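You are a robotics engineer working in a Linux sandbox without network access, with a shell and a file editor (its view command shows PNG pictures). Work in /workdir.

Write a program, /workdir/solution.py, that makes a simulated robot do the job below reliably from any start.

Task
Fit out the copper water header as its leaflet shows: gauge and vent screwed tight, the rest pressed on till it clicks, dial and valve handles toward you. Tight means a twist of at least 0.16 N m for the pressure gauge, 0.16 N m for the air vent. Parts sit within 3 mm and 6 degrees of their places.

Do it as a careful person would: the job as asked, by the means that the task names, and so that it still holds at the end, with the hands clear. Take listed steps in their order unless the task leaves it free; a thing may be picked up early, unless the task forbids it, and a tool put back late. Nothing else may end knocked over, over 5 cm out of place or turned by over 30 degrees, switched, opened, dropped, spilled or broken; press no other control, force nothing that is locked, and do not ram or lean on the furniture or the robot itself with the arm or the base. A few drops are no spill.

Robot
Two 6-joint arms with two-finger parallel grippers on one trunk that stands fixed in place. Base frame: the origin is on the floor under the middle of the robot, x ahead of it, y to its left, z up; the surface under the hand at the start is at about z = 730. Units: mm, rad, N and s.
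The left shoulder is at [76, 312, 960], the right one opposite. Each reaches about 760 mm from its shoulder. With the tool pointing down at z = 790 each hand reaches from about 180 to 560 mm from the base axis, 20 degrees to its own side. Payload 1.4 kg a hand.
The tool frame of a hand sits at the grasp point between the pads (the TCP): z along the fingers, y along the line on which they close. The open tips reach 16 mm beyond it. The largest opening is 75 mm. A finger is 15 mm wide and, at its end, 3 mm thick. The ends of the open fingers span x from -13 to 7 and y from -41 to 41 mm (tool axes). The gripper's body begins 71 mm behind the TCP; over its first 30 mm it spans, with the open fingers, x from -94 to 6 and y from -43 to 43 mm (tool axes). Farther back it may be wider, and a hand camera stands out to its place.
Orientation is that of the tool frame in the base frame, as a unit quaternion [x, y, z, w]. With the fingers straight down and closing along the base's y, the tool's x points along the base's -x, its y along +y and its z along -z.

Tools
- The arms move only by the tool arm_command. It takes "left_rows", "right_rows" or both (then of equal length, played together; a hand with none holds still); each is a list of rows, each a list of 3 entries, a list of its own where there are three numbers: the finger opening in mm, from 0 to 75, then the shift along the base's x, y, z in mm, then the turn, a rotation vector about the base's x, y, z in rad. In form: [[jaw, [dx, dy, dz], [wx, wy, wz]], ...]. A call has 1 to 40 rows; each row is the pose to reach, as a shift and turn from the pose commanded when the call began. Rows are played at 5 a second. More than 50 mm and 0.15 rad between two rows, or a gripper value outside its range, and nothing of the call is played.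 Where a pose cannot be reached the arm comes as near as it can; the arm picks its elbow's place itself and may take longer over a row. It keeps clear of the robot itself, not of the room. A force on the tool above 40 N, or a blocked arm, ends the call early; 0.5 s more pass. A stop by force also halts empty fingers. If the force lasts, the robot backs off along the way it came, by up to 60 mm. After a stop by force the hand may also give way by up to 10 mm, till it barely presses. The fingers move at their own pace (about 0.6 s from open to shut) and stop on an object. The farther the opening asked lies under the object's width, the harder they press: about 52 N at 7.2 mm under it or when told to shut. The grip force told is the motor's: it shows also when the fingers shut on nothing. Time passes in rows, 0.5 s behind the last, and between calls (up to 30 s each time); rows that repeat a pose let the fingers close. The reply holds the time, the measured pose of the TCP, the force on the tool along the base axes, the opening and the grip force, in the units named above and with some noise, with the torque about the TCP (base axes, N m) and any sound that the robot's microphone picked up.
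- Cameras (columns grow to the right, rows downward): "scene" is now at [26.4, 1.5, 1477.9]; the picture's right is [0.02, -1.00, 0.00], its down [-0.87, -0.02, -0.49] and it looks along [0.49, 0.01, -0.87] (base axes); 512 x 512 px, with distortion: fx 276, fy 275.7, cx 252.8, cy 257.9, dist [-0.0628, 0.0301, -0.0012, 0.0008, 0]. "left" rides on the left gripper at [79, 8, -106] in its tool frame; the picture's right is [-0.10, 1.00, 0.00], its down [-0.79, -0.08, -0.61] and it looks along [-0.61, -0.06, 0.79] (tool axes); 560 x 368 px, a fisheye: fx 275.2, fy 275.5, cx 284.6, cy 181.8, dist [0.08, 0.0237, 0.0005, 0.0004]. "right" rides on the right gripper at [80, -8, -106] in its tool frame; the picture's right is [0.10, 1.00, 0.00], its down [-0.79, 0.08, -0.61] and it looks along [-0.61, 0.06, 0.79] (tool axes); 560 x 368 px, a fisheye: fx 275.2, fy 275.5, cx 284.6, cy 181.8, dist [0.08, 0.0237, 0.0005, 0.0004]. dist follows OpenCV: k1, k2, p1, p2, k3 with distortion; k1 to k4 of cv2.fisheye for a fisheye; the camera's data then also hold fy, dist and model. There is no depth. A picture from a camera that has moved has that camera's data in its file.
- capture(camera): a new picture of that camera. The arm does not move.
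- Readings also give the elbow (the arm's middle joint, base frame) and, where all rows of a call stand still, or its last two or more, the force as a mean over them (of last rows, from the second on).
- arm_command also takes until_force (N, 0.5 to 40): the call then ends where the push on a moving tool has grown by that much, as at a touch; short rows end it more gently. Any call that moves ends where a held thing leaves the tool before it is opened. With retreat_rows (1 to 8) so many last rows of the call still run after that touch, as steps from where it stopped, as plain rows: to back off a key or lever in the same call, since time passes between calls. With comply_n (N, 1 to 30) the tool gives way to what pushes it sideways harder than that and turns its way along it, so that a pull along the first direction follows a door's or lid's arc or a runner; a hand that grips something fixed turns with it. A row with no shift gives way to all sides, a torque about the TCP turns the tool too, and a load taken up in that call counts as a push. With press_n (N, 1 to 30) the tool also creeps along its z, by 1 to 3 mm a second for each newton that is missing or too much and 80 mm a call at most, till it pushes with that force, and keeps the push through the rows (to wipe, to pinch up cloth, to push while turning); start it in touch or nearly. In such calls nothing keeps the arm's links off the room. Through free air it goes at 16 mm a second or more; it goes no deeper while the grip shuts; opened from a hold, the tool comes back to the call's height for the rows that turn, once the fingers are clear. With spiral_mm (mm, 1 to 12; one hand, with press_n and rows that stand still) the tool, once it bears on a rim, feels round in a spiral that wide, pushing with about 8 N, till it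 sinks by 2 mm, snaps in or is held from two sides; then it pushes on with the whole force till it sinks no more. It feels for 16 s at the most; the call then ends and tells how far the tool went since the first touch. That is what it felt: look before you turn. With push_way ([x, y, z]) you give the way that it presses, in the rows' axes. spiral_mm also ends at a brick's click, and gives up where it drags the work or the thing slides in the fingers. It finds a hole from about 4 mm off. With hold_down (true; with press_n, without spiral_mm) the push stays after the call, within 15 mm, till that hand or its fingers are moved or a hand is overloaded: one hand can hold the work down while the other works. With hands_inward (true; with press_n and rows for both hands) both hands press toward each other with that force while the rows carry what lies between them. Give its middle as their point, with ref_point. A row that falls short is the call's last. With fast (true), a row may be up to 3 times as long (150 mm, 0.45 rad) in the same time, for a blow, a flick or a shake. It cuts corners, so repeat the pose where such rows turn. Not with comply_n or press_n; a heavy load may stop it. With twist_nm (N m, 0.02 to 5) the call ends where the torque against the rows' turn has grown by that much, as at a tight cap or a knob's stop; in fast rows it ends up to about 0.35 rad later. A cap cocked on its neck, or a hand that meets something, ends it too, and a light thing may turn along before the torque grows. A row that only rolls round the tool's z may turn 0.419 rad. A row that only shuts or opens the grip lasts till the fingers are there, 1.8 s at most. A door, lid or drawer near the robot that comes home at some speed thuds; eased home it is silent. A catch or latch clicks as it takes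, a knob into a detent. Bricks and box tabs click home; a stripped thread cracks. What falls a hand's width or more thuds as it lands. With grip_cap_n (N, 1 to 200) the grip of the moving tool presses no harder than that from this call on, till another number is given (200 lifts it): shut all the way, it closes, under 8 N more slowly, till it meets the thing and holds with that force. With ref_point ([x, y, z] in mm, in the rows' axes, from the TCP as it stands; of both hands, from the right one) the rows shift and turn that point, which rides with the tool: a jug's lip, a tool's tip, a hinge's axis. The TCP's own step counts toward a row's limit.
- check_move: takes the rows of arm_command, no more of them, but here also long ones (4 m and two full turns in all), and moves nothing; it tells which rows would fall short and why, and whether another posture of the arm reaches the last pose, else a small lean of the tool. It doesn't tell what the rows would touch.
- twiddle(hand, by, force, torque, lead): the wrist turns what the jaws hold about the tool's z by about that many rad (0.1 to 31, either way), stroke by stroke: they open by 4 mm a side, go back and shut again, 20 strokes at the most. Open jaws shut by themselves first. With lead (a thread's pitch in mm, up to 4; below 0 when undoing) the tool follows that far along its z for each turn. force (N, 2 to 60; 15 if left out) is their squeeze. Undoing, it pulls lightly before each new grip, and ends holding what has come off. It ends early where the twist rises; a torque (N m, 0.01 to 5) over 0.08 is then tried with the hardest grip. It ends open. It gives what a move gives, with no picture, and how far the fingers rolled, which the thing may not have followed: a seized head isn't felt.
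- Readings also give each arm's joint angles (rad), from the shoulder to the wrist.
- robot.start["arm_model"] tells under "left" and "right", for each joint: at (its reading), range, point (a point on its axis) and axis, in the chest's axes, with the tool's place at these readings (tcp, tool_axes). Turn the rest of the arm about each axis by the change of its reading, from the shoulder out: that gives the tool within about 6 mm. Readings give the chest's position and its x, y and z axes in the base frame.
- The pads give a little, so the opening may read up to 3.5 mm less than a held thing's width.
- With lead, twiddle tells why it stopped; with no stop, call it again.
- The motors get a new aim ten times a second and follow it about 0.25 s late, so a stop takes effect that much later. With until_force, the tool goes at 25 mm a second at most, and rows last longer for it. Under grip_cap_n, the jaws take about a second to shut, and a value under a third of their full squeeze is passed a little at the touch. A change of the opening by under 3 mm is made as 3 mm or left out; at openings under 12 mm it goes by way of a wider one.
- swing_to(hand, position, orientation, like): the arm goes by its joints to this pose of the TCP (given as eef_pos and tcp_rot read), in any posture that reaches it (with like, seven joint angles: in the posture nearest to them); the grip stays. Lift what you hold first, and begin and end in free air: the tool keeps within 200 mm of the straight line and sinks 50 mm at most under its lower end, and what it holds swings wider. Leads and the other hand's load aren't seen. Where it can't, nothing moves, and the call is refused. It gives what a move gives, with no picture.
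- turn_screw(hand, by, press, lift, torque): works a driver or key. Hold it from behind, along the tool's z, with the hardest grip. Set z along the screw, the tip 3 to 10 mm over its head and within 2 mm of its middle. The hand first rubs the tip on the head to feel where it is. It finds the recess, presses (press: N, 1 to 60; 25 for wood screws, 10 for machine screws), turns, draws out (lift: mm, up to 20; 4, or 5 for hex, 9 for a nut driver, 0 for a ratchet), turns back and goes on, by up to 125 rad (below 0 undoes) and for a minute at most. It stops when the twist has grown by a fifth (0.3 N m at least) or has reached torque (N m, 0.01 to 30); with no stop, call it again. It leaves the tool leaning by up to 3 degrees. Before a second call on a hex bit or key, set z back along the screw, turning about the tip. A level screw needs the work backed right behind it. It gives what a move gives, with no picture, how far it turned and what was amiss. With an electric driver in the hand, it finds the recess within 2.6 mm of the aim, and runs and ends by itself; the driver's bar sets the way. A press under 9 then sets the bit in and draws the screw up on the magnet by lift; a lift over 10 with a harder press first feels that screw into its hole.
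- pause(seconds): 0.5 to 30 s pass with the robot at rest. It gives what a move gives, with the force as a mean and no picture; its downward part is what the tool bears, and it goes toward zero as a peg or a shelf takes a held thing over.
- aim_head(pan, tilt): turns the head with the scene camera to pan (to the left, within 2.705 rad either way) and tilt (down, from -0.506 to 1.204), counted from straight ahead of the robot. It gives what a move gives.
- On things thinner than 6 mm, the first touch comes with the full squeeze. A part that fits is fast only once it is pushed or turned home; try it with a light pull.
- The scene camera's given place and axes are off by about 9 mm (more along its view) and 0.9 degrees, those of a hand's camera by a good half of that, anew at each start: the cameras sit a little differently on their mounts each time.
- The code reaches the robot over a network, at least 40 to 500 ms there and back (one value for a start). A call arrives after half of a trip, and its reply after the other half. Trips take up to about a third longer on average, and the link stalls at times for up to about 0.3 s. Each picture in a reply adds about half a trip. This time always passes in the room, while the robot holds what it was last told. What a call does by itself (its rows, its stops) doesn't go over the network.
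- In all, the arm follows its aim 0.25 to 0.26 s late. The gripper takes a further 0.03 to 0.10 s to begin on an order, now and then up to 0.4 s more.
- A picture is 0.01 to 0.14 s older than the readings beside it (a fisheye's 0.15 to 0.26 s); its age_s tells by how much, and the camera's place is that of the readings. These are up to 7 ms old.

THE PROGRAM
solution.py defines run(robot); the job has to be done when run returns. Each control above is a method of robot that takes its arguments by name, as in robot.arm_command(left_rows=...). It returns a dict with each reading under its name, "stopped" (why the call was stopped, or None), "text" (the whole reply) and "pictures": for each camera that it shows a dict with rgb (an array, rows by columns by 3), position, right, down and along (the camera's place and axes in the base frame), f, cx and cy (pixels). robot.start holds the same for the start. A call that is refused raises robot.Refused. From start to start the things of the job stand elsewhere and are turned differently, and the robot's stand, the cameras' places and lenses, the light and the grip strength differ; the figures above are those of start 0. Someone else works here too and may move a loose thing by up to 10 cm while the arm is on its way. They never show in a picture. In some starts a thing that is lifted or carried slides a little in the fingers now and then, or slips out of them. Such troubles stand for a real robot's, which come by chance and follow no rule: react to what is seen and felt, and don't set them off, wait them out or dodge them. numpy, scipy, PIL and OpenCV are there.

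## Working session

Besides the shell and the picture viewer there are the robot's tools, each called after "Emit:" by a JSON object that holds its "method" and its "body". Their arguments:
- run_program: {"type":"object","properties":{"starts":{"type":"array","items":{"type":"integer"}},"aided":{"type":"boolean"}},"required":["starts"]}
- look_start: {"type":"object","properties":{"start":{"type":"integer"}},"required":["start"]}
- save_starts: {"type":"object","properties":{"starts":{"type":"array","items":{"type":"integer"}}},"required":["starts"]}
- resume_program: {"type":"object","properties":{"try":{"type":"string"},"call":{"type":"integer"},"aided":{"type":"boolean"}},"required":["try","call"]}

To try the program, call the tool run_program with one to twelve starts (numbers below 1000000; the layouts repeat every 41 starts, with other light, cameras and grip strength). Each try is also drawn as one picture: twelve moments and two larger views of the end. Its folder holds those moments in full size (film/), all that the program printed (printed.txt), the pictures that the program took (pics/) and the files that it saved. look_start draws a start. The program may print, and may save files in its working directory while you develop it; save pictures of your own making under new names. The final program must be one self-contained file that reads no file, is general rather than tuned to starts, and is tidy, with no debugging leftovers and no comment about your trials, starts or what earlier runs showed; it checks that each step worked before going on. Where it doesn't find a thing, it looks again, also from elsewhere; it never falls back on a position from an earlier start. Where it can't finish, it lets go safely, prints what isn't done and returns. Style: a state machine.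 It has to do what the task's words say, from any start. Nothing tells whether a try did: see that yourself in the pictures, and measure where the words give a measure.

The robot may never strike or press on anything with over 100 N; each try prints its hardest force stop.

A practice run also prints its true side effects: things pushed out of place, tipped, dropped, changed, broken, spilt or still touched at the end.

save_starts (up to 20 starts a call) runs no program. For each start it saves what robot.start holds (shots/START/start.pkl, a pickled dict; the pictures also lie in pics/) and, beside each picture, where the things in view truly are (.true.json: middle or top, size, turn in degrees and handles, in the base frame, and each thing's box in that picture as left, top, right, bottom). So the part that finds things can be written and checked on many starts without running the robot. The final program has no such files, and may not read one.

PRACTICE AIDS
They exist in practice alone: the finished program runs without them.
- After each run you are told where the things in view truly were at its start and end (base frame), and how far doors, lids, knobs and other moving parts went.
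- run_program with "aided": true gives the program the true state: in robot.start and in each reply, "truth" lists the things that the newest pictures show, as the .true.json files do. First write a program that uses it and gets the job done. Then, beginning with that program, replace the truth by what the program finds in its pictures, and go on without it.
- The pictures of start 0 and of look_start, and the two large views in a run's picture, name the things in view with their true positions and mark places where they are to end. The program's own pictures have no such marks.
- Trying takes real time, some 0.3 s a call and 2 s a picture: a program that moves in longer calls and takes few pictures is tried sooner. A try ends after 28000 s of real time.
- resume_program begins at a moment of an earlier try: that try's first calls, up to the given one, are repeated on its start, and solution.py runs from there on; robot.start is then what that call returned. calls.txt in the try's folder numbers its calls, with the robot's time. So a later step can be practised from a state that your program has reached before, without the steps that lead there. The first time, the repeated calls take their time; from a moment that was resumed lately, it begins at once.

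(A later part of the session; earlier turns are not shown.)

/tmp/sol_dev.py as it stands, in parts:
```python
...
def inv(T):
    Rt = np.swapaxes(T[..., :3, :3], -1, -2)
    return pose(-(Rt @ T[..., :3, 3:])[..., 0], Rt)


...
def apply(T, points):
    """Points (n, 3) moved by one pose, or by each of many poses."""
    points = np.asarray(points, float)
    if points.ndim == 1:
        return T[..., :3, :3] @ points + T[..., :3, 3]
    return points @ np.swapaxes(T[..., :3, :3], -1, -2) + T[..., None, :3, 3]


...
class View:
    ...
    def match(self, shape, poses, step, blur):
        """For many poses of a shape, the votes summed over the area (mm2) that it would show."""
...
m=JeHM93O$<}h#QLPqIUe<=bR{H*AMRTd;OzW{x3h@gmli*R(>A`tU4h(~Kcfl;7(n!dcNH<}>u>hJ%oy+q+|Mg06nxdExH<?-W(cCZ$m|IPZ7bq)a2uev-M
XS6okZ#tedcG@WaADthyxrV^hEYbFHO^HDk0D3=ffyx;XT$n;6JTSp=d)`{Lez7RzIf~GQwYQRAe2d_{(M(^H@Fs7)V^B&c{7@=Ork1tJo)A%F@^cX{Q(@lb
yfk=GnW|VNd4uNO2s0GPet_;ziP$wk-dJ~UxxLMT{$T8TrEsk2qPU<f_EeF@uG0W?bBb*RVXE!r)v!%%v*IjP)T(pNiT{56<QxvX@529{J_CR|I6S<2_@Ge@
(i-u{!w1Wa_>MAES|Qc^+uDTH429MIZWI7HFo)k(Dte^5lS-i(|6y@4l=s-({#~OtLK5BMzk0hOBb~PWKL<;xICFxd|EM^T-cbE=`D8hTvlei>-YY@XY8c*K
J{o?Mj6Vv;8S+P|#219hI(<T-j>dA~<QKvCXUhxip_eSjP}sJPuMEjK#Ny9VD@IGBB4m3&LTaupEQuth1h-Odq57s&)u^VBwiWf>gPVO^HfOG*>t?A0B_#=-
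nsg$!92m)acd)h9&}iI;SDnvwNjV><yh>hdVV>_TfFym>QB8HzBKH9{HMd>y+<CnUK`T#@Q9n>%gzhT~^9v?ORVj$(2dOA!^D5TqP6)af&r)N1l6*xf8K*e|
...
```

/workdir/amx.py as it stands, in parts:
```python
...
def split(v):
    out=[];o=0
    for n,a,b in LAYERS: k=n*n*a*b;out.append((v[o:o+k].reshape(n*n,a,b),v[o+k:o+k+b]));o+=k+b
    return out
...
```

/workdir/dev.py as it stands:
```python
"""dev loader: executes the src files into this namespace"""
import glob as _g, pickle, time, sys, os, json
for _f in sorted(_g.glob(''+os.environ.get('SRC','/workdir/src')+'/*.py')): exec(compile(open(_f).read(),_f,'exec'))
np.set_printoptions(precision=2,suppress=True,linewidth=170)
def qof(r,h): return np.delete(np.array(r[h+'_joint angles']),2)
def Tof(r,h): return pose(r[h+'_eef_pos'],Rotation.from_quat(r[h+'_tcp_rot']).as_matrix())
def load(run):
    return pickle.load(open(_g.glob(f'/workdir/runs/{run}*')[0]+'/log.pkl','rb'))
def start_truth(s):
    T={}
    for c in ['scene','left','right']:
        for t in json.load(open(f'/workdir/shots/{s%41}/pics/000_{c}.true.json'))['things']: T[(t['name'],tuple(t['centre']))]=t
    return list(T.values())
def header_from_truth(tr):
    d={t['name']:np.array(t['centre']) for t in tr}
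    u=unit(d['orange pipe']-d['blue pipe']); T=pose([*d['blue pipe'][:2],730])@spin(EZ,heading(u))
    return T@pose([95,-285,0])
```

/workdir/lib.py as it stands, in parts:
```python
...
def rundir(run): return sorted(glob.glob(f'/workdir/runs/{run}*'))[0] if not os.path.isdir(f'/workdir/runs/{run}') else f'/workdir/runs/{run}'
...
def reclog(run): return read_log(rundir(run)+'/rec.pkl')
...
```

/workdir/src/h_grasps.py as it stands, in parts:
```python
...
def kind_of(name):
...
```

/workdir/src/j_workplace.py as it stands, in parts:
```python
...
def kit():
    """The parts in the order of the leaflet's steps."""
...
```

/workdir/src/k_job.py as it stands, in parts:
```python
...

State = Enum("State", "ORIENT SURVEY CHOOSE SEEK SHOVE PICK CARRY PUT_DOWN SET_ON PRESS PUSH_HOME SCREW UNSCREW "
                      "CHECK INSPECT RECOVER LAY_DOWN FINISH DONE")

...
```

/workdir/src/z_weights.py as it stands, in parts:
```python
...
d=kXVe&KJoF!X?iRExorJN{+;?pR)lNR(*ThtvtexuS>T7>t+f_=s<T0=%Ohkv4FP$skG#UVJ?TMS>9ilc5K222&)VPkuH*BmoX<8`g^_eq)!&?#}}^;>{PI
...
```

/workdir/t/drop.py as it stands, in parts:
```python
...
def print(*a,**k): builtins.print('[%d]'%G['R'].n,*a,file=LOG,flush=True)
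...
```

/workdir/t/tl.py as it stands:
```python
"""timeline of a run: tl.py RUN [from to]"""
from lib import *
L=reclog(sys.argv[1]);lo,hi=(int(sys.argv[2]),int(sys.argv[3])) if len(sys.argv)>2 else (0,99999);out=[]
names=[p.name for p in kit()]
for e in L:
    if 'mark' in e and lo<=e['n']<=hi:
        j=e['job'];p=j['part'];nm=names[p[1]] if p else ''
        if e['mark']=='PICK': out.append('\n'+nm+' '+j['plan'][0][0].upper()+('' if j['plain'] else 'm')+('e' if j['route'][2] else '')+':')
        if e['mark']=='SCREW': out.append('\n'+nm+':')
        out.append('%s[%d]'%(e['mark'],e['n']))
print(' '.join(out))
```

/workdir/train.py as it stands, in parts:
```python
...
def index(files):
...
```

```bash
cd /workdir && cat > t/dr.py <<'E'
"""dr.py RUN... : outcomes of the deliberate drops"""
from lib import *
import re
out=[]
for run in sys.argv[1:]:
    L=reclog(run);st=int(run.split('start')[1]);H=header_from_truth(start_truth(st));Hi=inv(H)
    marks=[e for e in L if 'mark' in e];names=[p.name for p in kit()]
    drops=[(int(m[1]),m[2],np.array(m[3].split(),float)) for l in open(rundir(run)+'/log.txt') if (m:=re.match(r'\[(\d+)\] DROP (.*) at \[(.*)\]',l))]
    for k,(n,name,at) in enumerate(drops):
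        i=names.index(name);end=next((d[0] for d in drops[k+1:] if d[1]==name),10**6)
        ms=[m for m in marks if n<=m['n']<end];mine=[m for m in ms if m['job']['part'] and m['job']['part'][1]==i]
        ok=end<10**6 or marks[-1]['world']['parts'][i]['fitted']
        first=next((m for m in ms if m['world']['parts'][i]['pose'] is not None),None)
        b=None if first is None else apply(inv(first['world']['header']),apply(first['world']['parts'][i]['pose'],kind_of(name.split()[-1]).middle))
        seq=''.join({'SEEK':'s','SHOVE':'V','PICK':'p','RECOVER':'!','PUT_DOWN':'d','SET_ON':'o','PRESS':'P','PUSH_HOME':'H','SCREW':'W','UNSCREW':'U','LAY_DOWN':'L'}.get(m['mark'],'') for m in mine)[1:]
        out.append(dict(run=run,n=n,name=name,at=at,b=b,ok=ok,seq=seq))
pickle.dump(out,open('/tmp/drops.pkl','wb'))
for o in out:
    if not o['ok'] or len(o['seq'])>11: print(o['run'][9:],o['n'],o['name'],o['at'].astype(int).tolist(),None if o['b'] is None else o['b'].round().astype(int).tolist(),'ok' if o['ok'] else 'FAIL',o['seq'])
E
./py t/dr.py $(ls runs | grep ^064) | sed 's/, /,/g'
```

```text
329 296 pressure gauge [-31,150,131] [-164,109,8] ok spdp!p!spdp!dpdp
329 778 inner stop cap [79,-60,167] [49,2,13] ok sVsVsp!p!p!pdpdp
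329 1261 inner stop cap [-28,97,122] [-116,96,13] ok sp!spdpdpdpo!o!dpo!o!dpo!o!dpdpoP
329 2050 white valve [31,-10,187] [124,125,22] FAIL sV!sV!sV!sV!sVsVs
329 2316 orange pipe [-26,-1,183] None FAIL sss
329 2407 red pipe [42,195,199] [70,135,8] FAIL sssss
335 113 pressure gauge [-4,196,131] [-28,390,42] FAIL sssp!
335 450 outer stop cap [-23,-138,133] None FAIL sss
335 547 inner stop cap [-5,34,118] None FAIL sss
335 683 orange valve [-29,73,143] [-90,21,13] ok spdpdp!sp!spdpdpoP
335 887 white valve [-31,4,126] None FAIL sss
335 1288 orange pipe [-29,17,189] None FAIL sss
338 421 air vent [-51,-134,143] [-52,-83,16] ok sp!p!pdpdpoW
338 723 inner stop cap [-30,-103,136] [-53,-129,13] ok sp!sp!p!sp!p!p!pdpdp
338 828 inner stop cap [-13,15,123] None FAIL sss
338 928 outer stop cap [-53,-128,121] None FAIL 
338 1646 red pipe [59,144,232] None FAIL sss
339 663 outer stop cap [-29,29,125] [-26,147,15] ok ssp!p!sp!sp!p!p!pdpdpdpoP
339 786 inner stop cap [-14,53,134] [-174,149,13] ok sp!spdp!pdpoPH
339 1358 white valve [-13,13,144] None FAIL sss
339 1623 blue valve [-32,91,138] [-142,123,13] ok sp!spdpdp!spdpdpoP
339 2374 red pipe [-10,120,190] [-117,130,8] ok sp!p!pdpdpoP
344 399 air vent [-48,-182,144] None FAIL sss
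344 548 outer stop cap [-59,-196,125] [-53,-204,13] ok sp!p!p!p!p!p!p!p!p!p!sp!p!p!pdpdpoP
344 1803 orange pipe [-26,-65,189] [104,-36,14] ok sp!p!pdpdpoP
349 776 inner stop cap [-43,30,121] [-134,-152,13] ok sp!p!p!p!p!pdp!spoPH
349 988 orange valve [-15,-71,129] [-133,-9,13] FAIL sssss
349 1092 white valve [-17,109,150] [-106,-68,13] FAIL sssss
349 1170 blue valve [-56,61,115] None FAIL sss
349 1654 red pipe [-30,126,185] None FAIL sss
357 530 outer stop cap [77,-102,138] [71,-172,15] ok sVspdpdpdpo!o!dpo!o!dpo!o!dpo!o!dpdpdpdpdp!poP
357 545 inner stop cap [-11,64,122] None FAIL sss
357 1854 red valve [-16,127,130] None FAIL sss
357 1964 orange pipe [-50,-37,195] None FAIL sss
357 2173 blue pipe [-7,164,203] None FAIL sss
359 482 air vent [-14,-198,123] [-146,-259,29] FAIL sssp!V!V!V!V!V!
359 572 outer stop cap [-45,-88,91] [-154,-274,4] ok sspdp!dp!spdp
359 860 inner stop cap [2,-9,131] [-109,381,21] FAIL sss
359 1481 red valve [-60,126,139] [-169,164,13] FAIL spdp!ssssssss
359 1765 white pipe [-22,18,192] [-181,93,8] FAIL ssVsV!sVsVsV!VsV!VsVssV!VsVsV
359 1781 blue pipe [-47,188,169] [-95,145,8] ok spdp!dp!p!dpdp
359 1886 blue pipe [-7,34,191] None FAIL sss
360 328 air vent [-10,-187,128] [-150,-66,28] FAIL sssp!p!p!p!p!p!p!p!p!p!p!p!
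360 467 outer stop cap [31,-102,158] [102,-153,18] ok sp!p!pd!dpoP
360 665 inner stop cap [-5,23,118] None FAIL sss
360 758 orange valve [-47,-104,127] [-68,-161,14] ok spdp!sp!pdpdpoP
360 1398 white valve [-22,-15,128] None FAIL sss
360 1504 orange pipe [13,-60,194] [175,9,8] FAIL sVsVsVsVsVsVsVsss
361 360 air vent [-54,-145,150] None FAIL sss
361 524 outer stop cap [-66,-75,106] [-74,-240,13] ok spdp!pdpdpoP
361 1460 orange pipe [99,120,202] [64,74,12] FAIL sssss
361 1704 red pipe [-68,193,163] None FAIL sss
366 76 pressure gauge [-7,156,118] [-118,130,11] ok spdpdpdpdpdp
366 191 pressure gauge [-1,176,118] [-96,194,26] ok sp!pdpoW!ssW!sUpoW
366 721 air vent [-58,-236,110] None FAIL sss
366 828 outer stop cap [-49,-35,66] None FAIL sss
366 978 inner stop cap [-49,110,102] None FAIL sss
366 1146 orange valve [-10,-88,134] None FAIL sss
366 1794 red pipe [51,209,188] [54,257,8] FAIL sVsVsVsVsVsVsVsVsV!V!V!V!sV!V!
366 1850 white pipe [-19,-53,189] [58,-8,25] FAIL ssp!sss
366 1994 blue pipe [-4,62,194] [114,30,8] ok sp!Vsp!spdpdpoP
368 564 outer stop cap [137,65,139] [51,162,13] ok sp!p!sVsp!p!pdpdp
368 595 inner stop cap [0,26,134] [101,-13,17] ok sssp!pd!sssp!p!p!sp!p!pP
368 1954 red pipe [21,148,186] [175,121,8] FAIL sVsVsVsVsVsVsVsVsVsVsVsV
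```

```bash
cd /workdir && ./py t/tl.py 064_start357 | grep -i "white valve" | cut -c1-400; grep -n "white" runs/064_start357/log.txt | head; cat t/ev.py t/at.py t/bv.py
```

```text
white valve L: PICK[1508] CARRY[1519] PUT_DOWN[1521] CHOOSE[1530] 
white valve R: PICK[1530] CARRY[1542] RECOVER[1544] CHOOSE[1545] SEEK[1545] CHOOSE[1549] 
white valve R: PICK[1549] CARRY[1561] RECOVER[1563] CHOOSE[1564] SEEK[1564] CHOOSE[1568] 
white valve Rm: PICK[1568] CARRY[1576] PUT_DOWN[1578] CHOOSE[1584] 
white valve R: PICK[1584] CARRY[1594] SET_ON[1596] PRESS[1605] CHECK[1616] CHOOSE[1618] 
28:[1544] DROP white valve at [-41. -29. 139.] efforts before 2
30:[1563] DROP white valve at [-20. -34. 153.] efforts before 2
42:[2054] DROP white pipe at [  9.  -2. 200.] efforts before 1
44:[2085] DROP white pipe at [-40. -63. 192.] efforts before 3
"""errors against the truth, look by look: ev.py RUN [from to]"""
from lib import *
run=rundir(sys.argv[1]);st=int(run.split('start')[1]);L=reclog(sys.argv[1]);lo,hi=(int(sys.argv[2]),int(sys.argv[3])) if len(sys.argv)>2 else (0,99999)
H=header_from_truth(start_truth(st));P=kit();state='';cur=None;truth=None
def err(d,i,truth,D):
    p=P[i];T=D@d['pose'];c=[]
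    for t in truth:
        if is_part(t) and t['name'] in p.name:
            mid=[5,0,32] if p.kind.name=='valve' else [0,0,t['size'][2]/2]
            e=apply(T,mid)-np.array(t['centre']);tl=angle_between(T[:3,2],EZ)/DEG
            c.append((np.linalg.norm(e),'%s tilt %.1f/%.1f'%(e,tl,t['tilt'])+('' if p.kind.round else ' yaw %.1f'%(wrap(heading(T[:3,1])-t['yaw']*DEG)/DEG))+' foot %.0f'%(t['foot_top_z'][0]-730)))
    return min(c)[1] if c else '-'
if __name__=='__main__':
  for e in L:
    if 'mark' in e: state=e['mark'];cur=e['job']['part']
    if e.get('call')=='capture': truth=e['reply'].get('truth') or []
    if 'view' in e and lo<=e['n']<=hi:
        S=e['world'];D=H@inv(S['header']);h=S['hands'][e['side']];s='%d %s %s %s sure %.2f'%(e['n'],state,e.get('caller'),e['side'][0],e['sure'])
        if cur and state not in('SURVEY',):
            d=S['parts'][cur[1]];s+=' '+d['name']+(' held %.2f '%h['rest']['sure'] if h['part'] is not None else ' ')+(err(d,cur[1],truth,D) if d['pose'] is not None else 'LOST')
        print(s)
"""at.py cols half spec... : spec = RUN:name:from:to[:max] ; raw and painted crops round a thing's true place"""
from lib import *
cols,half=int(sys.argv[1]),int(sys.argv[2]);ims=[]
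for spec in sys.argv[3:]:
    run,name,a,b,*mx=spec.split(':');L=reclog(run);st=int(rundir(run).split('start')[1]);H=header_from_truth(start_truth(st));got=[]
    for k in looks(L):
        if not int(a)<=k['n']<=int(b) or k['view'] is None: continue
        ts=[t for t in k['e']['reply'].get('truth') or [] if name in t['name']]
        if not ts: continue
        p=pic_of(k['e']);v=Cam(p,k['view']);c=apply(k['after']['header']@inv(H),ts[0]['centre']);px=v.pixels(c)
        if not v.lens.inside(px,5): continue
        got.append((np.linalg.norm(c-v.eye),k['n'],p['rgb'],px))
    if mx: got=sorted(sorted(got,key=lambda g:g[0])[:int(mx[0])],key=lambda g:g[1])
    for d,n,rgb,px in got:
        for im in (rgb,paint(material_shares(rgb))):
            im=cv2.getRectSubPix(im,(2*half,2*half),(float(px[0]),float(px[1])));im=np.ascontiguousarray(cv2.resize(im,(190,190),interpolation=cv2.INTER_CUBIC)[::-1,::-1]);cv2.putText(im,'%d:%d %d'%(st,n,d),(2,12),0,.45,(0,255,255),1);ims.append(im)
montage(ims,cols,'a',False)
"""bv.py RUN cols zoom half n... : redone looks, cropped round the part: raw + painted with overlay"""
from bench import *
Workplace.find=lambda *a,**k:False
_lose=Part.lose;Part.lose=lambda p:None
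cols,sc,half=int(sys.argv[2]),int(sys.argv[3]),int(sys.argv[4]);ns=list(map(int,sys.argv[5:]));ims=[]
for c in cases(sys.argv[1]):
    if c['n'] not in ns: continue
    W,hand,part,v=redo(c);rgb=W.robot.p['rgb'];scene=W.scene()+[part]*bool(hand.part);m=np.clip(v.pixels(part.centre).astype(int),half,v.lens.size-half)
    _,_,px,nr,lb=v.contour(scene,[part]);off,su=v.edges(px,nr,lb,2)
    print(c['n'],part.name,'agree',np.round(v.agreement(scene,part),2),'support',np.round(support(v,scene,part),2))
    for im in (rgb,paint(v.shares)):
        im=cv2.resize(im,None,fx=sc,fy=sc,interpolation=cv2.INTER_CUBIC);q=np.rint((px+.5)*sc-.5).astype(int)
        for (x,y),s in zip(q,su): im[y:y+2,x:x+2]=(0,255,0) if s>.25 else (255,0,255)
        im=np.ascontiguousarray(im[(m[1]-half)*sc:(m[1]+half)*sc,(m[0]-half)*sc:(m[0]+half)*sc][::-1,::-1]);cv2.putText(im,str(c['n']),(5,20),0,.7,(0,255,255),2);ims.append(im)
montage(ims,cols,'a',False)
```

```bash
cd /workdir && ./py t/ev.py 064_start357 1545 1625 | cut -c1-150; ./py t/bv.py 064_start357 6 2 70 1549 1553 1578 1588 1596 1618
```

```text
1547 SEEK look_at r sure 0.91 white valve LOST
1549 SEEK look_at r sure 0.96 white valve LOST
1551 PICK follow r sure 0.74 white valve [5.73 0.14 0.13] tilt 0.7/0.0 yaw 77.3 foot 0
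1553 PICK follow r sure 0.77 white valve [5.73 0.2  0.06] tilt 0.7/0.0 yaw 76.9 foot 0
1561 PICK pick r sure 0.96 white valve held 0.61 [ 6.67 -0.72  0.31] tilt 0.6/1.0 yaw 76.0 foot 30
1566 SEEK look_at r sure 0.98 white valve LOST
1568 SEEK look_at r sure 0.97 white valve LOST
1570 PICK follow r sure 0.87 white valve [-5.47  3.56  6.42] tilt 89.7/90.0 yaw -179.4 foot -7
1572 PICK follow r sure 0.83 white valve [-5.59  3.47  6.3 ] tilt 89.7/90.0 yaw -179.2 foot -7
1576 PICK pick r sure 0.90 white valve held 0.56 [-6.05  3.36  6.94] tilt 89.3/90.0 yaw -179.2 foot 21
1578 CARRY watch_load r sure 0.95 white valve held 0.63 [-8.92  3.98  0.49] tilt 1.3/2.0 yaw 137.7 foot 23
1584 PUT_DOWN let_go r sure 0.85 white valve [-8.97  3.18  0.02] tilt 0.6/0.0 yaw 137.6 foot 0
1587 PICK follow r sure 0.86 white valve [-8.98  3.81 -0.25] tilt 0.6/0.0 yaw 137.3 foot 0
1589 PICK follow r sure 0.88 white valve [-8.64  3.71 -0.57] tilt 0.5/0.0 yaw 136.9 foot 0
1594 PICK pick r sure 0.96 white valve held 0.84 [-8.22  4.06 -0.18] tilt 0.7/1.0 yaw 141.7 foot 28
1596 CARRY watch_load r sure 0.98 white valve held 0.83 [-8.5  -2.91 -0.81] tilt 0.2/0.0 yaw 143.0 foot 106
1598 SET_ON watch_load r sure 0.99 white valve held 0.86 [-9.15 -2.95 -0.84] tilt 0.1/0.0 yaw 142.7 foot 86
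1613 PRESS straighten r sure 0.98 white valve held 0.86 [-9.02 -2.94 -0.19] tilt 0.3/0.0 yaw 141.9 foot 60
1616 PRESS let_go r sure 0.93 white valve [-9.44 -2.93  0.13] tilt 0.5/0.0 yaw 142.4 foot 60
1618 CHECK look_at r sure 0.94 white valve [-9.55 -2.97  0.09] tilt 0.6/0.0 yaw 141.9 foot 60
1620 PICK follow r sure 0.88 blue valve [0.13 0.48 0.57] tilt 89.8/90.0 yaw -0.1 foot -7
1622 PICK follow r sure 0.88 blue valve [-0.13  0.19  0.66] tilt 89.8/90.0 yaw 0.1 foot -7Traceback (most recent call last):
  File "/workdir/t/bv.py", line 8, in <module>
    W,hand,part,v=redo(c);rgb=W.robot.p['rgb'];scene=W.scene()+[part]*bool(hand.part);m=np.clip(v.pixels(part.centre).astype(int),half,v.lens.size-half)
                                                                                                         ^^^^^^^^^^^
  File "/workdir/src/b_shapes.py", line 176, in centre
    return apply(self.pose, self.shape.centre)
  File "/workdir/src/a_geom.py", line 68, in apply
    return T[..., :3, :3] @ points + T[..., :3, 3]
           ~^^^^^^^^^^^^^
TypeError: 'NoneType' object is not subscriptable
```

```bash
cd /workdir && ./py t/bv.py 064_start357 6 2 70 1551 1553 1572 1578 1584 1589 1596 1616 1618; cat src/f_fitting.py
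```

```text
1551 white valve agree [   0.81 1693.67] support [  0.65 277.  ]
1553 white valve agree [   0.8  1688.78] support [  0.69 314.  ]
1572 white valve agree [  0.82 984.76] support [  0.73 228.  ]
1578 white valve agree [  0.84 205.68] support [  0.62 158.  ]
1584 white valve agree [  0.81 986.09] support [  0.68 203.  ]
1589 white valve agree [   0.85 1342.52] support [  0.8 279. ]
1596 white valve agree [  0.95 291.5 ] support [  0.83 253.  ]
1616 white valve agree [   0.86 1324.18] support [  0.82 264.  ]
1618 white valve agree [   0.86 1406.6 ] support [  0.86 253.  ]
# --------------------------------------------------------------------------
# Fitting shapes to pictures
# --------------------------------------------------------------------------

def lookup(maps, pixels, channels):
    """Bilinear values, from 0 to 1, of 8-bit maps (rows, columns, channels) at pixels."""
    h, w = maps.shape[:2]
    u, v = np.clip(pixels[..., 0], 0, w - 1.001), np.clip(pixels[..., 1], 0, h - 1.001)
    i, j = v.astype(int), u.astype(int)
    a, b = v - i, u - j
    return ((1 - a) * ((1 - b) * maps[i, j, channels] + b * maps[i, j + 1, channels])
            + a * ((1 - b) * maps[i + 1, j, channels] + b * maps[i + 1, j + 1, channels])) / 255


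class View:
    """A picture: each pixel's share of each material, and the pose of the camera that took it.

    Riders are things that move with the camera, posed in its frame; it turns about its pivot when refined."""

    ACROSS = np.array([-2.5, -1.5, -0.4, 0.4, 1.5, 2.5])

    def __init__(self, picture, T, spread=None, pivot=(0, 0, 0)):
        self.lens, self.shares = Lens(picture), material_shares(picture["rgb"])
        self.pose, self.spread, self.pivot, self.riders = T, spread, pivot, []
        self.expect(None)

    @property
    def eye(self):
        return self.pose[:3, 3]

    @property
    def centre(self):
        return apply(self.pose, self.pivot)

    def pixels(self, points):
        return self.lens.pixels((points - self.eye) @ self.pose[:3, :3])

    def rays(self, pixels):
        return self.lens.rays(pixels) @ self.pose[:3, :3].T

    def on_level(self, pixels, z):
        rays = self.rays(pixels)
        return self.eye + rays * ((z - self.eye[2]) / np.minimum(rays[..., 2:], -1e-3))

    def cast(self, scene, rays):
        return cast(list(scene) + [Thing(r.shape, self.pose @ r.pose) for r in self.riders], self.eye, rays)

    def expect(self, scene):
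        """From now on, what this scene (or nothing) hides or explains gets no vote."""
        self._votes, self._bar = {}, (255 - self.shares[..., ROBOT]) // 5 * 2
        self._depth = np.full(self._bar.shape, 1e4, np.float16)
        if scene is not None:
            depth, material = (a.repeat(2, 0).repeat(2, 1) for a in self.render(scene, 2)[1:3])
            (h, w), kit = self._bar.shape, np.where(material > ROBOT, material, ROBOT)[..., None]
            known = np.take_along_axis(self.shares, kit[:h, :w], 2)[..., 0] * (material[:h, :w] > ROBOT)
            self._bar, self._depth = np.maximum(self._bar, known), np.minimum(depth[:h, :w] + 8, self._depth)

    def votes(self, points, materials, blur):
        """How much the picture speaks for (+) or against (-) these materials at points in the camera's frame."""
        far = np.sqrt(np.einsum("...i,...i->...", points, points))
        blur = int(np.clip(np.rint(2 * np.log2(blur * self.lens.focal[0] / far.ravel()[::7].mean())), -2, 7))
        if blur not in self._votes:
            votes = cv2.GaussianBlur(self.shares.astype(np.int16) - self._bar[..., None], (0, 0), 2 ** (blur / 2))
            self._votes[blur] = (votes >> 1).astype(np.int8)
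        pixels = self.lens.pixels(points)
        u, v = (np.clip(pixels[..., i] + 0.5, 0, self.lens.size[i] - 1).astype(int) for i in (0, 1))
        seen = (np.abs(u - pixels[..., 0]) + np.abs(v - pixels[..., 1]) < 1.5) & (far < self._depth[v, u])
        return self._votes[blur][v, u, materials] * (seen / np.float32(127)), seen, far

    def match(self, shape, poses, step, blur):
        """For many poses of a shape, the votes summed over the area (mm2) that it would show."""
        points, normals, materials = shape.surface(step)
        sums = []
        for T in np.array_split(inv(self.pose) @ poses, len(poses) * len(points) // 60000 + 1):
            R = np.swapaxes(T[:, :3, :3], 1, 2).astype(np.float32)
            p, n = points.astype(np.float32) @ R + T[:, None, :3, 3].astype(np.float32), normals.astype(np.float32) @ R
            votes, _, far = self.votes(p, materials, blur)
            sums.append((votes * np.maximum(-np.einsum("ijk,ijk->ij", p, n), 0) / far).sum(1))
        return np.concatenate(sums) * step ** 2

    def render(self, scene, stride=1, window=None):
        """Pixels, and the depth, material and index of what the scene shows there."""
        low, high = window if window is not None else ((0, 0), self.lens.size)
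        pixels = np.stack(np.meshgrid(np.arange(low[0], high[0], stride), np.arange(low[1], high[1], stride)), -1)
        seen = self.cast(scene, self.rays(pixels.reshape(-1, 2)))
        return (pixels, *(a.reshape(pixels.shape[:2]) for a in seen))

    def agreement(self, scene, thing):
        """The share of a thing's visible pixels that show its material, and the area (mm2) that they cover."""
        px = self.pixels(apply(thing.pose, thing.shape.surface(6)[0]))
        low, high = np.maximum(px.min(0) - 4, 0).astype(int), np.minimum(px.max(0) + 5, self.lens.size).astype(int)
        if (high <= low).any():
            return 0.0, 0.0
        stride = 1 + int((high - low).max() / 100)
        pixels, depth, material, index = self.render(scene, stride, (low, high))
        own = index == scene.index(thing)
        shares = self.shares[pixels[own][:, 1], pixels[own][:, 0]] / 255
        free = 1 - shares[:, ROBOT]
        area = (free * (depth[own] * stride / self.lens.focal[0]) ** 2).sum()
        return shares[np.arange(len(shares)), material[own]].sum() / (free.sum() + 1e-6), area

    def contour(self, scene, things):
        """Where the things' materials should change: points, owners, pixels, normals and the materials across."""
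        points, tangents, owners = [], [], []
        for i, thing in enumerate(things):
            eye = apply(inv(thing.pose), self.eye)
            pixel = np.linalg.norm(thing.shape.centres - eye, axis=1).mean() / self.lens.focal[0]
            p, t = thing.shape.outline(eye, (2 + thing.shape.radius / 150) * pixel)
            points.append(apply(thing.pose, p))
            tangents.append(t @ thing.pose[:3, :3].T)
            owners.append(np.full(len(p), i))
        points, tangents, owners = map(np.concatenate, (points, tangents, owners))
        k = np.flatnonzero(self.lens.inside(self.pixels(points), 4))
        k = k[self.cast(scene, unit(points[k] - self.eye))[0] > np.linalg.norm(points[k] - self.eye, axis=1) - 1.5]
        pixels = self.pixels(points[k])
        normals = unit(self.pixels(points[k] + 0.2 * tangents[k]) - pixels)[:, ::-1] * [1, -1]
        across = pixels[:, None] + normals[:, None] * self.ACROSS[:, None]
        labels = self.cast(scene, self.rays(across.reshape(-1, 2)))[1].reshape(len(k), len(self.ACROSS))
        keep = labels[:, 2] != labels[:, 3]
        return points[k[keep]], owners[k[keep]], pixels[keep], normals[keep], labels[keep]

    def edges(self, pixels, normals, labels, reach):
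        """How far along their normals the picture has the contour points' edges, and how surely."""
        steps = np.arange(-reach - 2.5, reach + 3)
        line = pixels[:, None] + normals[:, None] * steps[:, None]
        own = np.where(labels[:, 2] >= 0, labels[:, 2], labels[:, 3])
        robot = lookup(self.shares, line, ROBOT) * (labels != ROBOT).all(1)[:, None]

        def share(label):
            material = np.where(label >= 0, label, own)[:, None]
            value = lookup(self.shares, line, material)
            return np.where(label[:, None] >= 0, value + robot * (material == BLACK), np.clip(1 - robot - value, 0, 1))

        profile = [share(labels[:, k]) for k in range(6)]
        shifts = np.arange(-reach, reach + 1)
        both = [sum(profile[k][:, k:k + len(shifts)] for k in half) / 3 for half in ((0, 1, 2), (3, 4, 5))]
        score = both[0] * both[1] * self.lens.inside(line[:, 2:2 + len(shifts)], 2)
        best = np.argmax(score * np.exp(-0.5 * (shifts / (1.2 * reach)) ** 2), 1)
        rows = np.arange(len(pixels))
        near = rows[:, None], best[:, None] + np.arange(1, 5)
        before, after = profile[2][near], profile[3][near]
        thick = (labels[:, 1] == labels[:, 2]) & (labels[:, 3] == labels[:, 4])
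        ramp = before / (before + after + 1e-6)
        offset = shifts[best] + np.where(thick, ramp.sum(1) - 2, ramp[:, 1:3].sum(1) - 1)
        return offset, np.clip(2 * score[rows, best] - 0.5, 0, 1) * np.where(thick, 1, 0.4)


def support(view, scene, thing):
    """The share of a thing's visible contour that lies on an edge of the picture, and that contour's length."""
    _, _, pixels, normals, labels = view.contour(scene, [thing])
    offset, sure = view.edges(pixels, normals, labels, 2)
    clear = (labels[:, 1] == labels[:, 2]) & (labels[:, 3] == labels[:, 4]) & (labels != ROBOT).all(1)
    clear &= lookup(view.shares, pixels, ROBOT) < 0.2
    return (np.minimum(2 * sure, 1) * (np.abs(offset) < 1.5))[clear].sum() / (clear.sum() + 1), clear.sum()


def refine(views, scene, free, reaches=(5, 3, 2, 2), expected=None):
    """Moves the free things and views till the contours lie on the pictures' edges; gives their new spreads.

    Each is drawn toward its expected pose (the present one, if left out) as its spread says."""
    expected = expected or [f.pose for f in free]
    prior = block_diag(*(np.linalg.inv(f.spread) for f in free))
    for reach in reaches:
        rows, offsets, weights = [], [], []
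        for view in views:
            things = [t for t in scene if t in free or (view in free and t.spread is not None)]
            points, owners, pixels, normals, labels = view.contour(scene, things)
            offset, sure = view.edges(pixels, normals, labels, reach)
            slope = np.stack([((view.pixels(points + 0.1 * e) - pixels) * normals).sum(1) / 0.1 for e in np.eye(3)], 1)
            J = np.zeros((len(points), len(free), 6))
            for i, f in enumerate(free):
                if f is view or f in things:
                    sign = -1 if f is view else (owners == things.index(f))[:, None]
                    J[:, i] = sign * np.hstack([slope, np.cross(points - f.centre, slope)])
            rows.append(J.reshape(len(points), len(prior)))
            offsets.append(offset)
            weights.append(sure)
        J, r, w = map(np.concatenate, (rows, offsets, weights))
        off = np.concatenate([difference(f.pose, T, apply(T @ inv(f.pose), f.centre)) for f, T in zip(free, expected)])
        step = np.zeros(len(prior))
        for scale in (reach, reach / 2, max(reach / 4, 0.7), max(reach / 6, 0.5)):
            weighted = J.T * (0.5 * w / (1 + ((r - J @ step) / scale) ** 2) ** 2)
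            information = weighted @ J + prior
            step = np.linalg.solve(information, weighted @ r - prior @ off)
        for f, move in zip(free, step.reshape(-1, 6)):
            f.pose = rigid(nudge(move[:3], move[3:], f.centre) @ f.pose)
    spread = np.linalg.inv(information)
    return [spread[i:i + 6, i:i + 6] for i in range(0, len(prior), 6)]


def search(score, T, centre, spread, count=160, rounds=5, pull=0.0):
    """Cross-entropy search round the pose T: the pose with the best score(poses, round), and that score."""
    rng, root = np.random.default_rng(0), np.linalg.cholesky(spread)
    best = mean = np.zeros(6)
    shape = np.eye(6)
    for k in range(rounds):
        tries = np.vstack([best, mean, mean + rng.normal(size=(count, 6)) @ shape.T])
        moves = tries @ root.T
        poses = nudge(moves[:, :3], moves[:, 3:], centre) @ T
        values = score(poses, k) - pull * (tries ** 2).sum(1)
        elite = tries[np.argsort(-values)[:max(8, count // 10)]]
        best, mean = elite[0], elite.mean(0)
        shape = np.linalg.cholesky(0.7 * np.cov(elite.T) + 0.3 * shape @ shape.T)
    return poses[values.argmax()], values.max()
```

View /workdir/v/a.png

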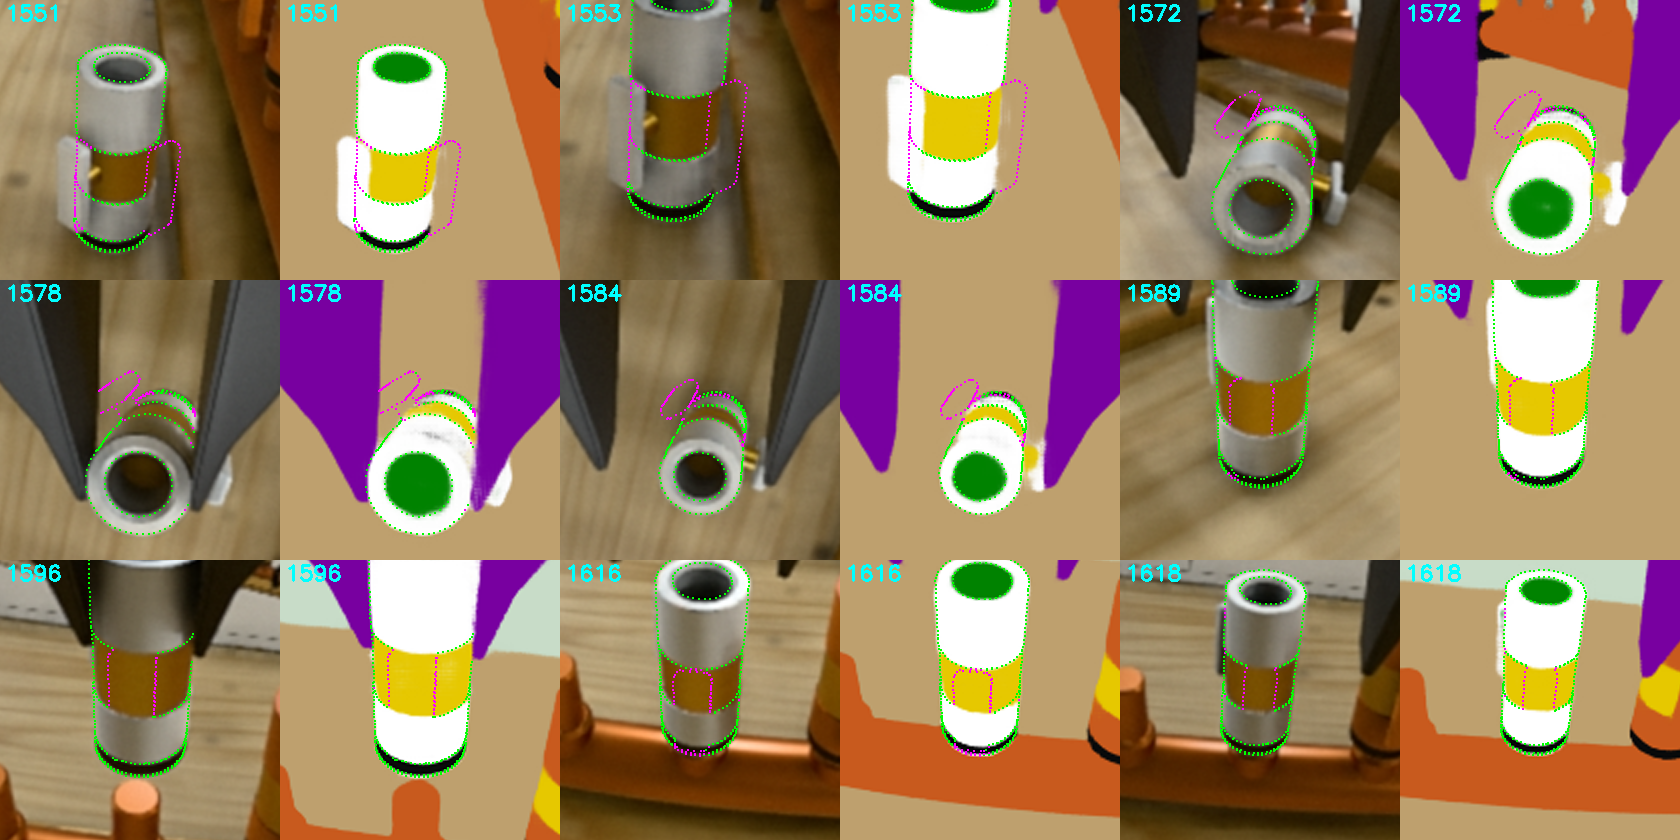

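```bash
cd /workdir && f(){ awk -v a=$2 -v b=$3 -F'[][]' '$2>=a && $2<=b' runs/064_start$1/log.txt | cut -c1-90 | awk '{k=$0; sub(/^\[[0-9]+\] /,"",k); if(k==p) printf " %s",$1; else printf "\n%s",$0; p=k}'; echo; }; echo 344; f 344 548 760; echo 338; f 338 723 830; echo 339; f 339 663 790;  echo 349; f 349 776 900; echo 368; f 368 564 720; echo 329; f 329 778 900; f 329 1261 1620; echo 357; f 357 530 1400
```

```text
344

[548] DROP outer stop cap at [ -59. -196.  125.] efforts before 4
[548] CARRY: dropped.
[558] PICK: the right hand met something. [566] [574] [581] [589]
[599] PICK: the left hand met something.
[610] PICK: the right hand met something.
[623] DROP inner stop cap at [105. -39. 126.] efforts before 1
[623] CARRY: dropped.
[633] PICK: the right hand met something.
[684] DROP inner stop cap at [-41.  21. 132.] efforts before 4
[684] CARRY: dropped.
[749] PICK: the left hand met something.
338

[723] DROP inner stop cap at [ -30. -103.  136.] efforts before 1
[723] CARRY: dropped.
[730] PICK: the inner stop cap isn't where it was.
[740] PICK: the right hand met something.
[746] PICK: the inner stop cap isn't where it was.
[757] PICK: the right hand met something.
[766] PICK: the left hand met something.
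[775] PICK: the right hand met something.
[828] DROP inner stop cap at [-13.  15. 123.] efforts before 12
[828] CARRY: dropped.
339

[663] DROP outer stop cap at [-29.  29. 125.] efforts before 5
[663] CARRY: dropped.
[698] PICK: no free way was found for the right arm.
[702] PICK: the outer stop cap isn't where it was.
[720] DROP inner stop cap at [ 70. -61. 104.] efforts before 1
[720] CARRY: dropped.
[732] PICK: the fingers didn't get the inner stop cap.
[737] PICK: the inner stop cap isn't where it was.
[786] DROP inner stop cap at [-14.  53. 134.] efforts before 6
[786] CARRY: dropped.
349

[776] DROP inner stop cap at [-43.  30. 121.] efforts before 5
[776] CARRY: dropped.
[805] PICK: no free way was found for the right arm. [806]
[814] PICK: the fingers didn't get the inner stop cap. [825]
[833] PICK: the right hand was stopped.
[863] CARRY: the inner stop cap slipped out of the fingers.
368

[564] DROP outer stop cap at [137.  65. 139.] efforts before 1
[564] CARRY: dropped.
[580] DROP inner stop cap at [-109. -168.   79.] efforts before 1
[580] CARRY: dropped.
[595] DROP inner stop cap at [  0.  26. 134.] efforts before 2
[595] CARRY: dropped.
[661] PICK: the fingers have no room round the inner stop cap.
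[672] PICK: the fingers didn't get the outer stop cap.
[676] PICK: the outer stop cap isn't where it was.
[702] PUT_DOWN: the inner stop cap isn't where it was left.
329

[778] DROP inner stop cap at [ 79. -60. 167.] efforts before 1
[778] CARRY: dropped.

[1261] DROP inner stop cap at [-28.  97. 122.] efforts before 11
[1261] CARRY: dropped.
[1268] PICK: the inner stop cap isn't where it was.
[1391] SET_ON: the inner stop cap didn't go in. [1461] [1549]
357

[530] DROP outer stop cap at [  77. -102.  138.] efforts before 2
[530] CARRY: dropped.
[545] DROP inner stop cap at [-11.  64. 122.] efforts before 1
[545] CARRY: dropped.
[755] SET_ON: the outer stop cap didn't go in. [818] [899] [961] [1035] [1100] [1179] [1243]
[1336] PICK: the outer stop cap isn't where it was.
[1396] DROP orange valve at [-76.  80. 118.] efforts before 2
[1396] CARRY: dropped.
```

```bash
cd /workdir && ./py t/ev.py 064_start344 548 600 | cut -c1-130; ./py t/ev.py 064_start349 776 830 | cut -c1-130;  ./py t/ev.py 064_start338 723 770 | cut -c1-130
```

```text
551 SEEK look_at r sure 0.96 outer stop cap LOST
553 SEEK look_at r sure 0.95 outer stop cap LOST
555 PICK follow r sure 0.84 outer stop cap [ 0.44 -0.14  0.29] tilt 90.1/90.0 foot 0
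557 PICK follow r sure 0.90 outer stop cap [ 0.38 -0.17  0.22] tilt 90.3/90.0 foot 0
563 PICK follow r sure 0.80 outer stop cap [-0.25  0.27  0.38] tilt 89.3/90.0 foot 0
565 PICK follow r sure 0.73 outer stop cap [-0.27  0.26  0.46] tilt 89.4/90.0 foot 0
571 PICK follow r sure 0.74 outer stop cap [-0.17 -1.23 -0.33] tilt 88.2/90.0 foot 0
573 PICK follow r sure 0.85 outer stop cap [-0.21 -1.21 -0.48] tilt 88.6/90.0 foot 0
578 PICK follow r sure 0.95 outer stop cap [-0.01 -0.71  0.14] tilt 88.7/90.0 foot 0
580 PICK follow r sure 0.95 outer stop cap [-0.04 -0.88  0.71] tilt 88.6/90.0 foot 0
586 PICK follow r sure 0.91 outer stop cap [-0.07  0.05  0.31] tilt 89.0/90.0 foot 0
588 PICK follow r sure 0.78 outer stop cap [-0.02 -0.08 -0.08] tilt 89.3/90.0 foot 0
595 PICK follow l sure 0.79 outer stop cap [ 0.21 -0.46 -0.28] tilt 90.0/90.0 foot 0
597 PICK follow l sure 0.74 outer stop cap [ 0.25 -0.09 -0.33] tilt 90.4/90.0 foot 0
779 SEEK look_at r sure 0.99 inner stop cap LOST
781 SEEK look_at r sure 0.96 inner stop cap LOST
785 SEEK look_at l sure 0.98 inner stop cap LOST
787 SEEK look_at l sure 0.98 inner stop cap LOST
791 SEEK look_at r sure 0.99 inner stop cap LOST
793 SEEK look_at r sure 0.67 inner stop cap LOST
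795 SEEK look_at r sure 0.97 inner stop cap LOST
797 SEEK look_at r sure 0.99 inner stop cap LOST
799 SEEK look_at r sure 0.92 inner stop cap LOST
801 SEEK look_at r sure 0.97 inner stop cap LOST
803 SEEK look_at r sure 0.00 inner stop cap LOST
805 SEEK look_at r sure 0.97 inner stop cap LOST
809 PICK follow r sure 0.81 inner stop cap [-0.13  1.03 -0.1 ] tilt 90.6/90.0 foot -5
811 PICK follow r sure 0.66 inner stop cap [-0.22  0.91 -0.  ] tilt 90.7/90.0 foot -5
819 PICK follow r sure 0.82 inner stop cap [-0.07  0.97 -0.13] tilt 90.7/90.0 foot -5
822 PICK follow r sure 0.57 inner stop cap [-0.01  0.76  0.19] tilt 90.8/90.0 foot -5
830 PICK follow r sure 0.58 inner stop cap [-1.01  1.76  0.19] tilt 90.8/90.0 foot -5
726 SEEK look_at r sure 0.99 inner stop cap LOST
728 SEEK look_at r sure 0.96 inner stop cap LOST
730 PICK follow r sure 0.68 inner stop cap LOST
733 SEEK look_at r sure 0.98 inner stop cap LOST
735 SEEK look_at r sure 0.93 inner stop cap LOST
737 PICK follow r sure 0.84 inner stop cap [-0.02 -0.05  0.01] tilt 90.1/90.0 foot -5
739 PICK follow r sure 0.79 inner stop cap [-0.04 -0.01 -0.09] tilt 90.3/90.0 foot -5
744 PICK follow r sure 0.72 inner stop cap [ 0.02  0.09 -0.19] tilt 89.9/90.0 foot -5
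746 PICK follow r sure 0.56 inner stop cap LOST
750 SEEK look_at r sure 0.98 inner stop cap LOST
752 SEEK look_at r sure 0.92 inner stop cap LOST
754 PICK follow r sure 0.92 inner stop cap [-0.27  0.49 -0.33] tilt 90.5/90.0 foot -5
756 PICK follow r sure 0.90 inner stop cap [-0.19  0.53 -0.51] tilt 90.3/90.0 foot -5
763 PICK follow l sure 0.87 inner stop cap [ 0.7  -0.06 -1.06] tilt 89.9/90.0 foot -5
765 PICK follow l sure 0.83 inner stop cap [ 0.94 -0.24 -1.21] tilt 89.6/90.0 foot -5
```

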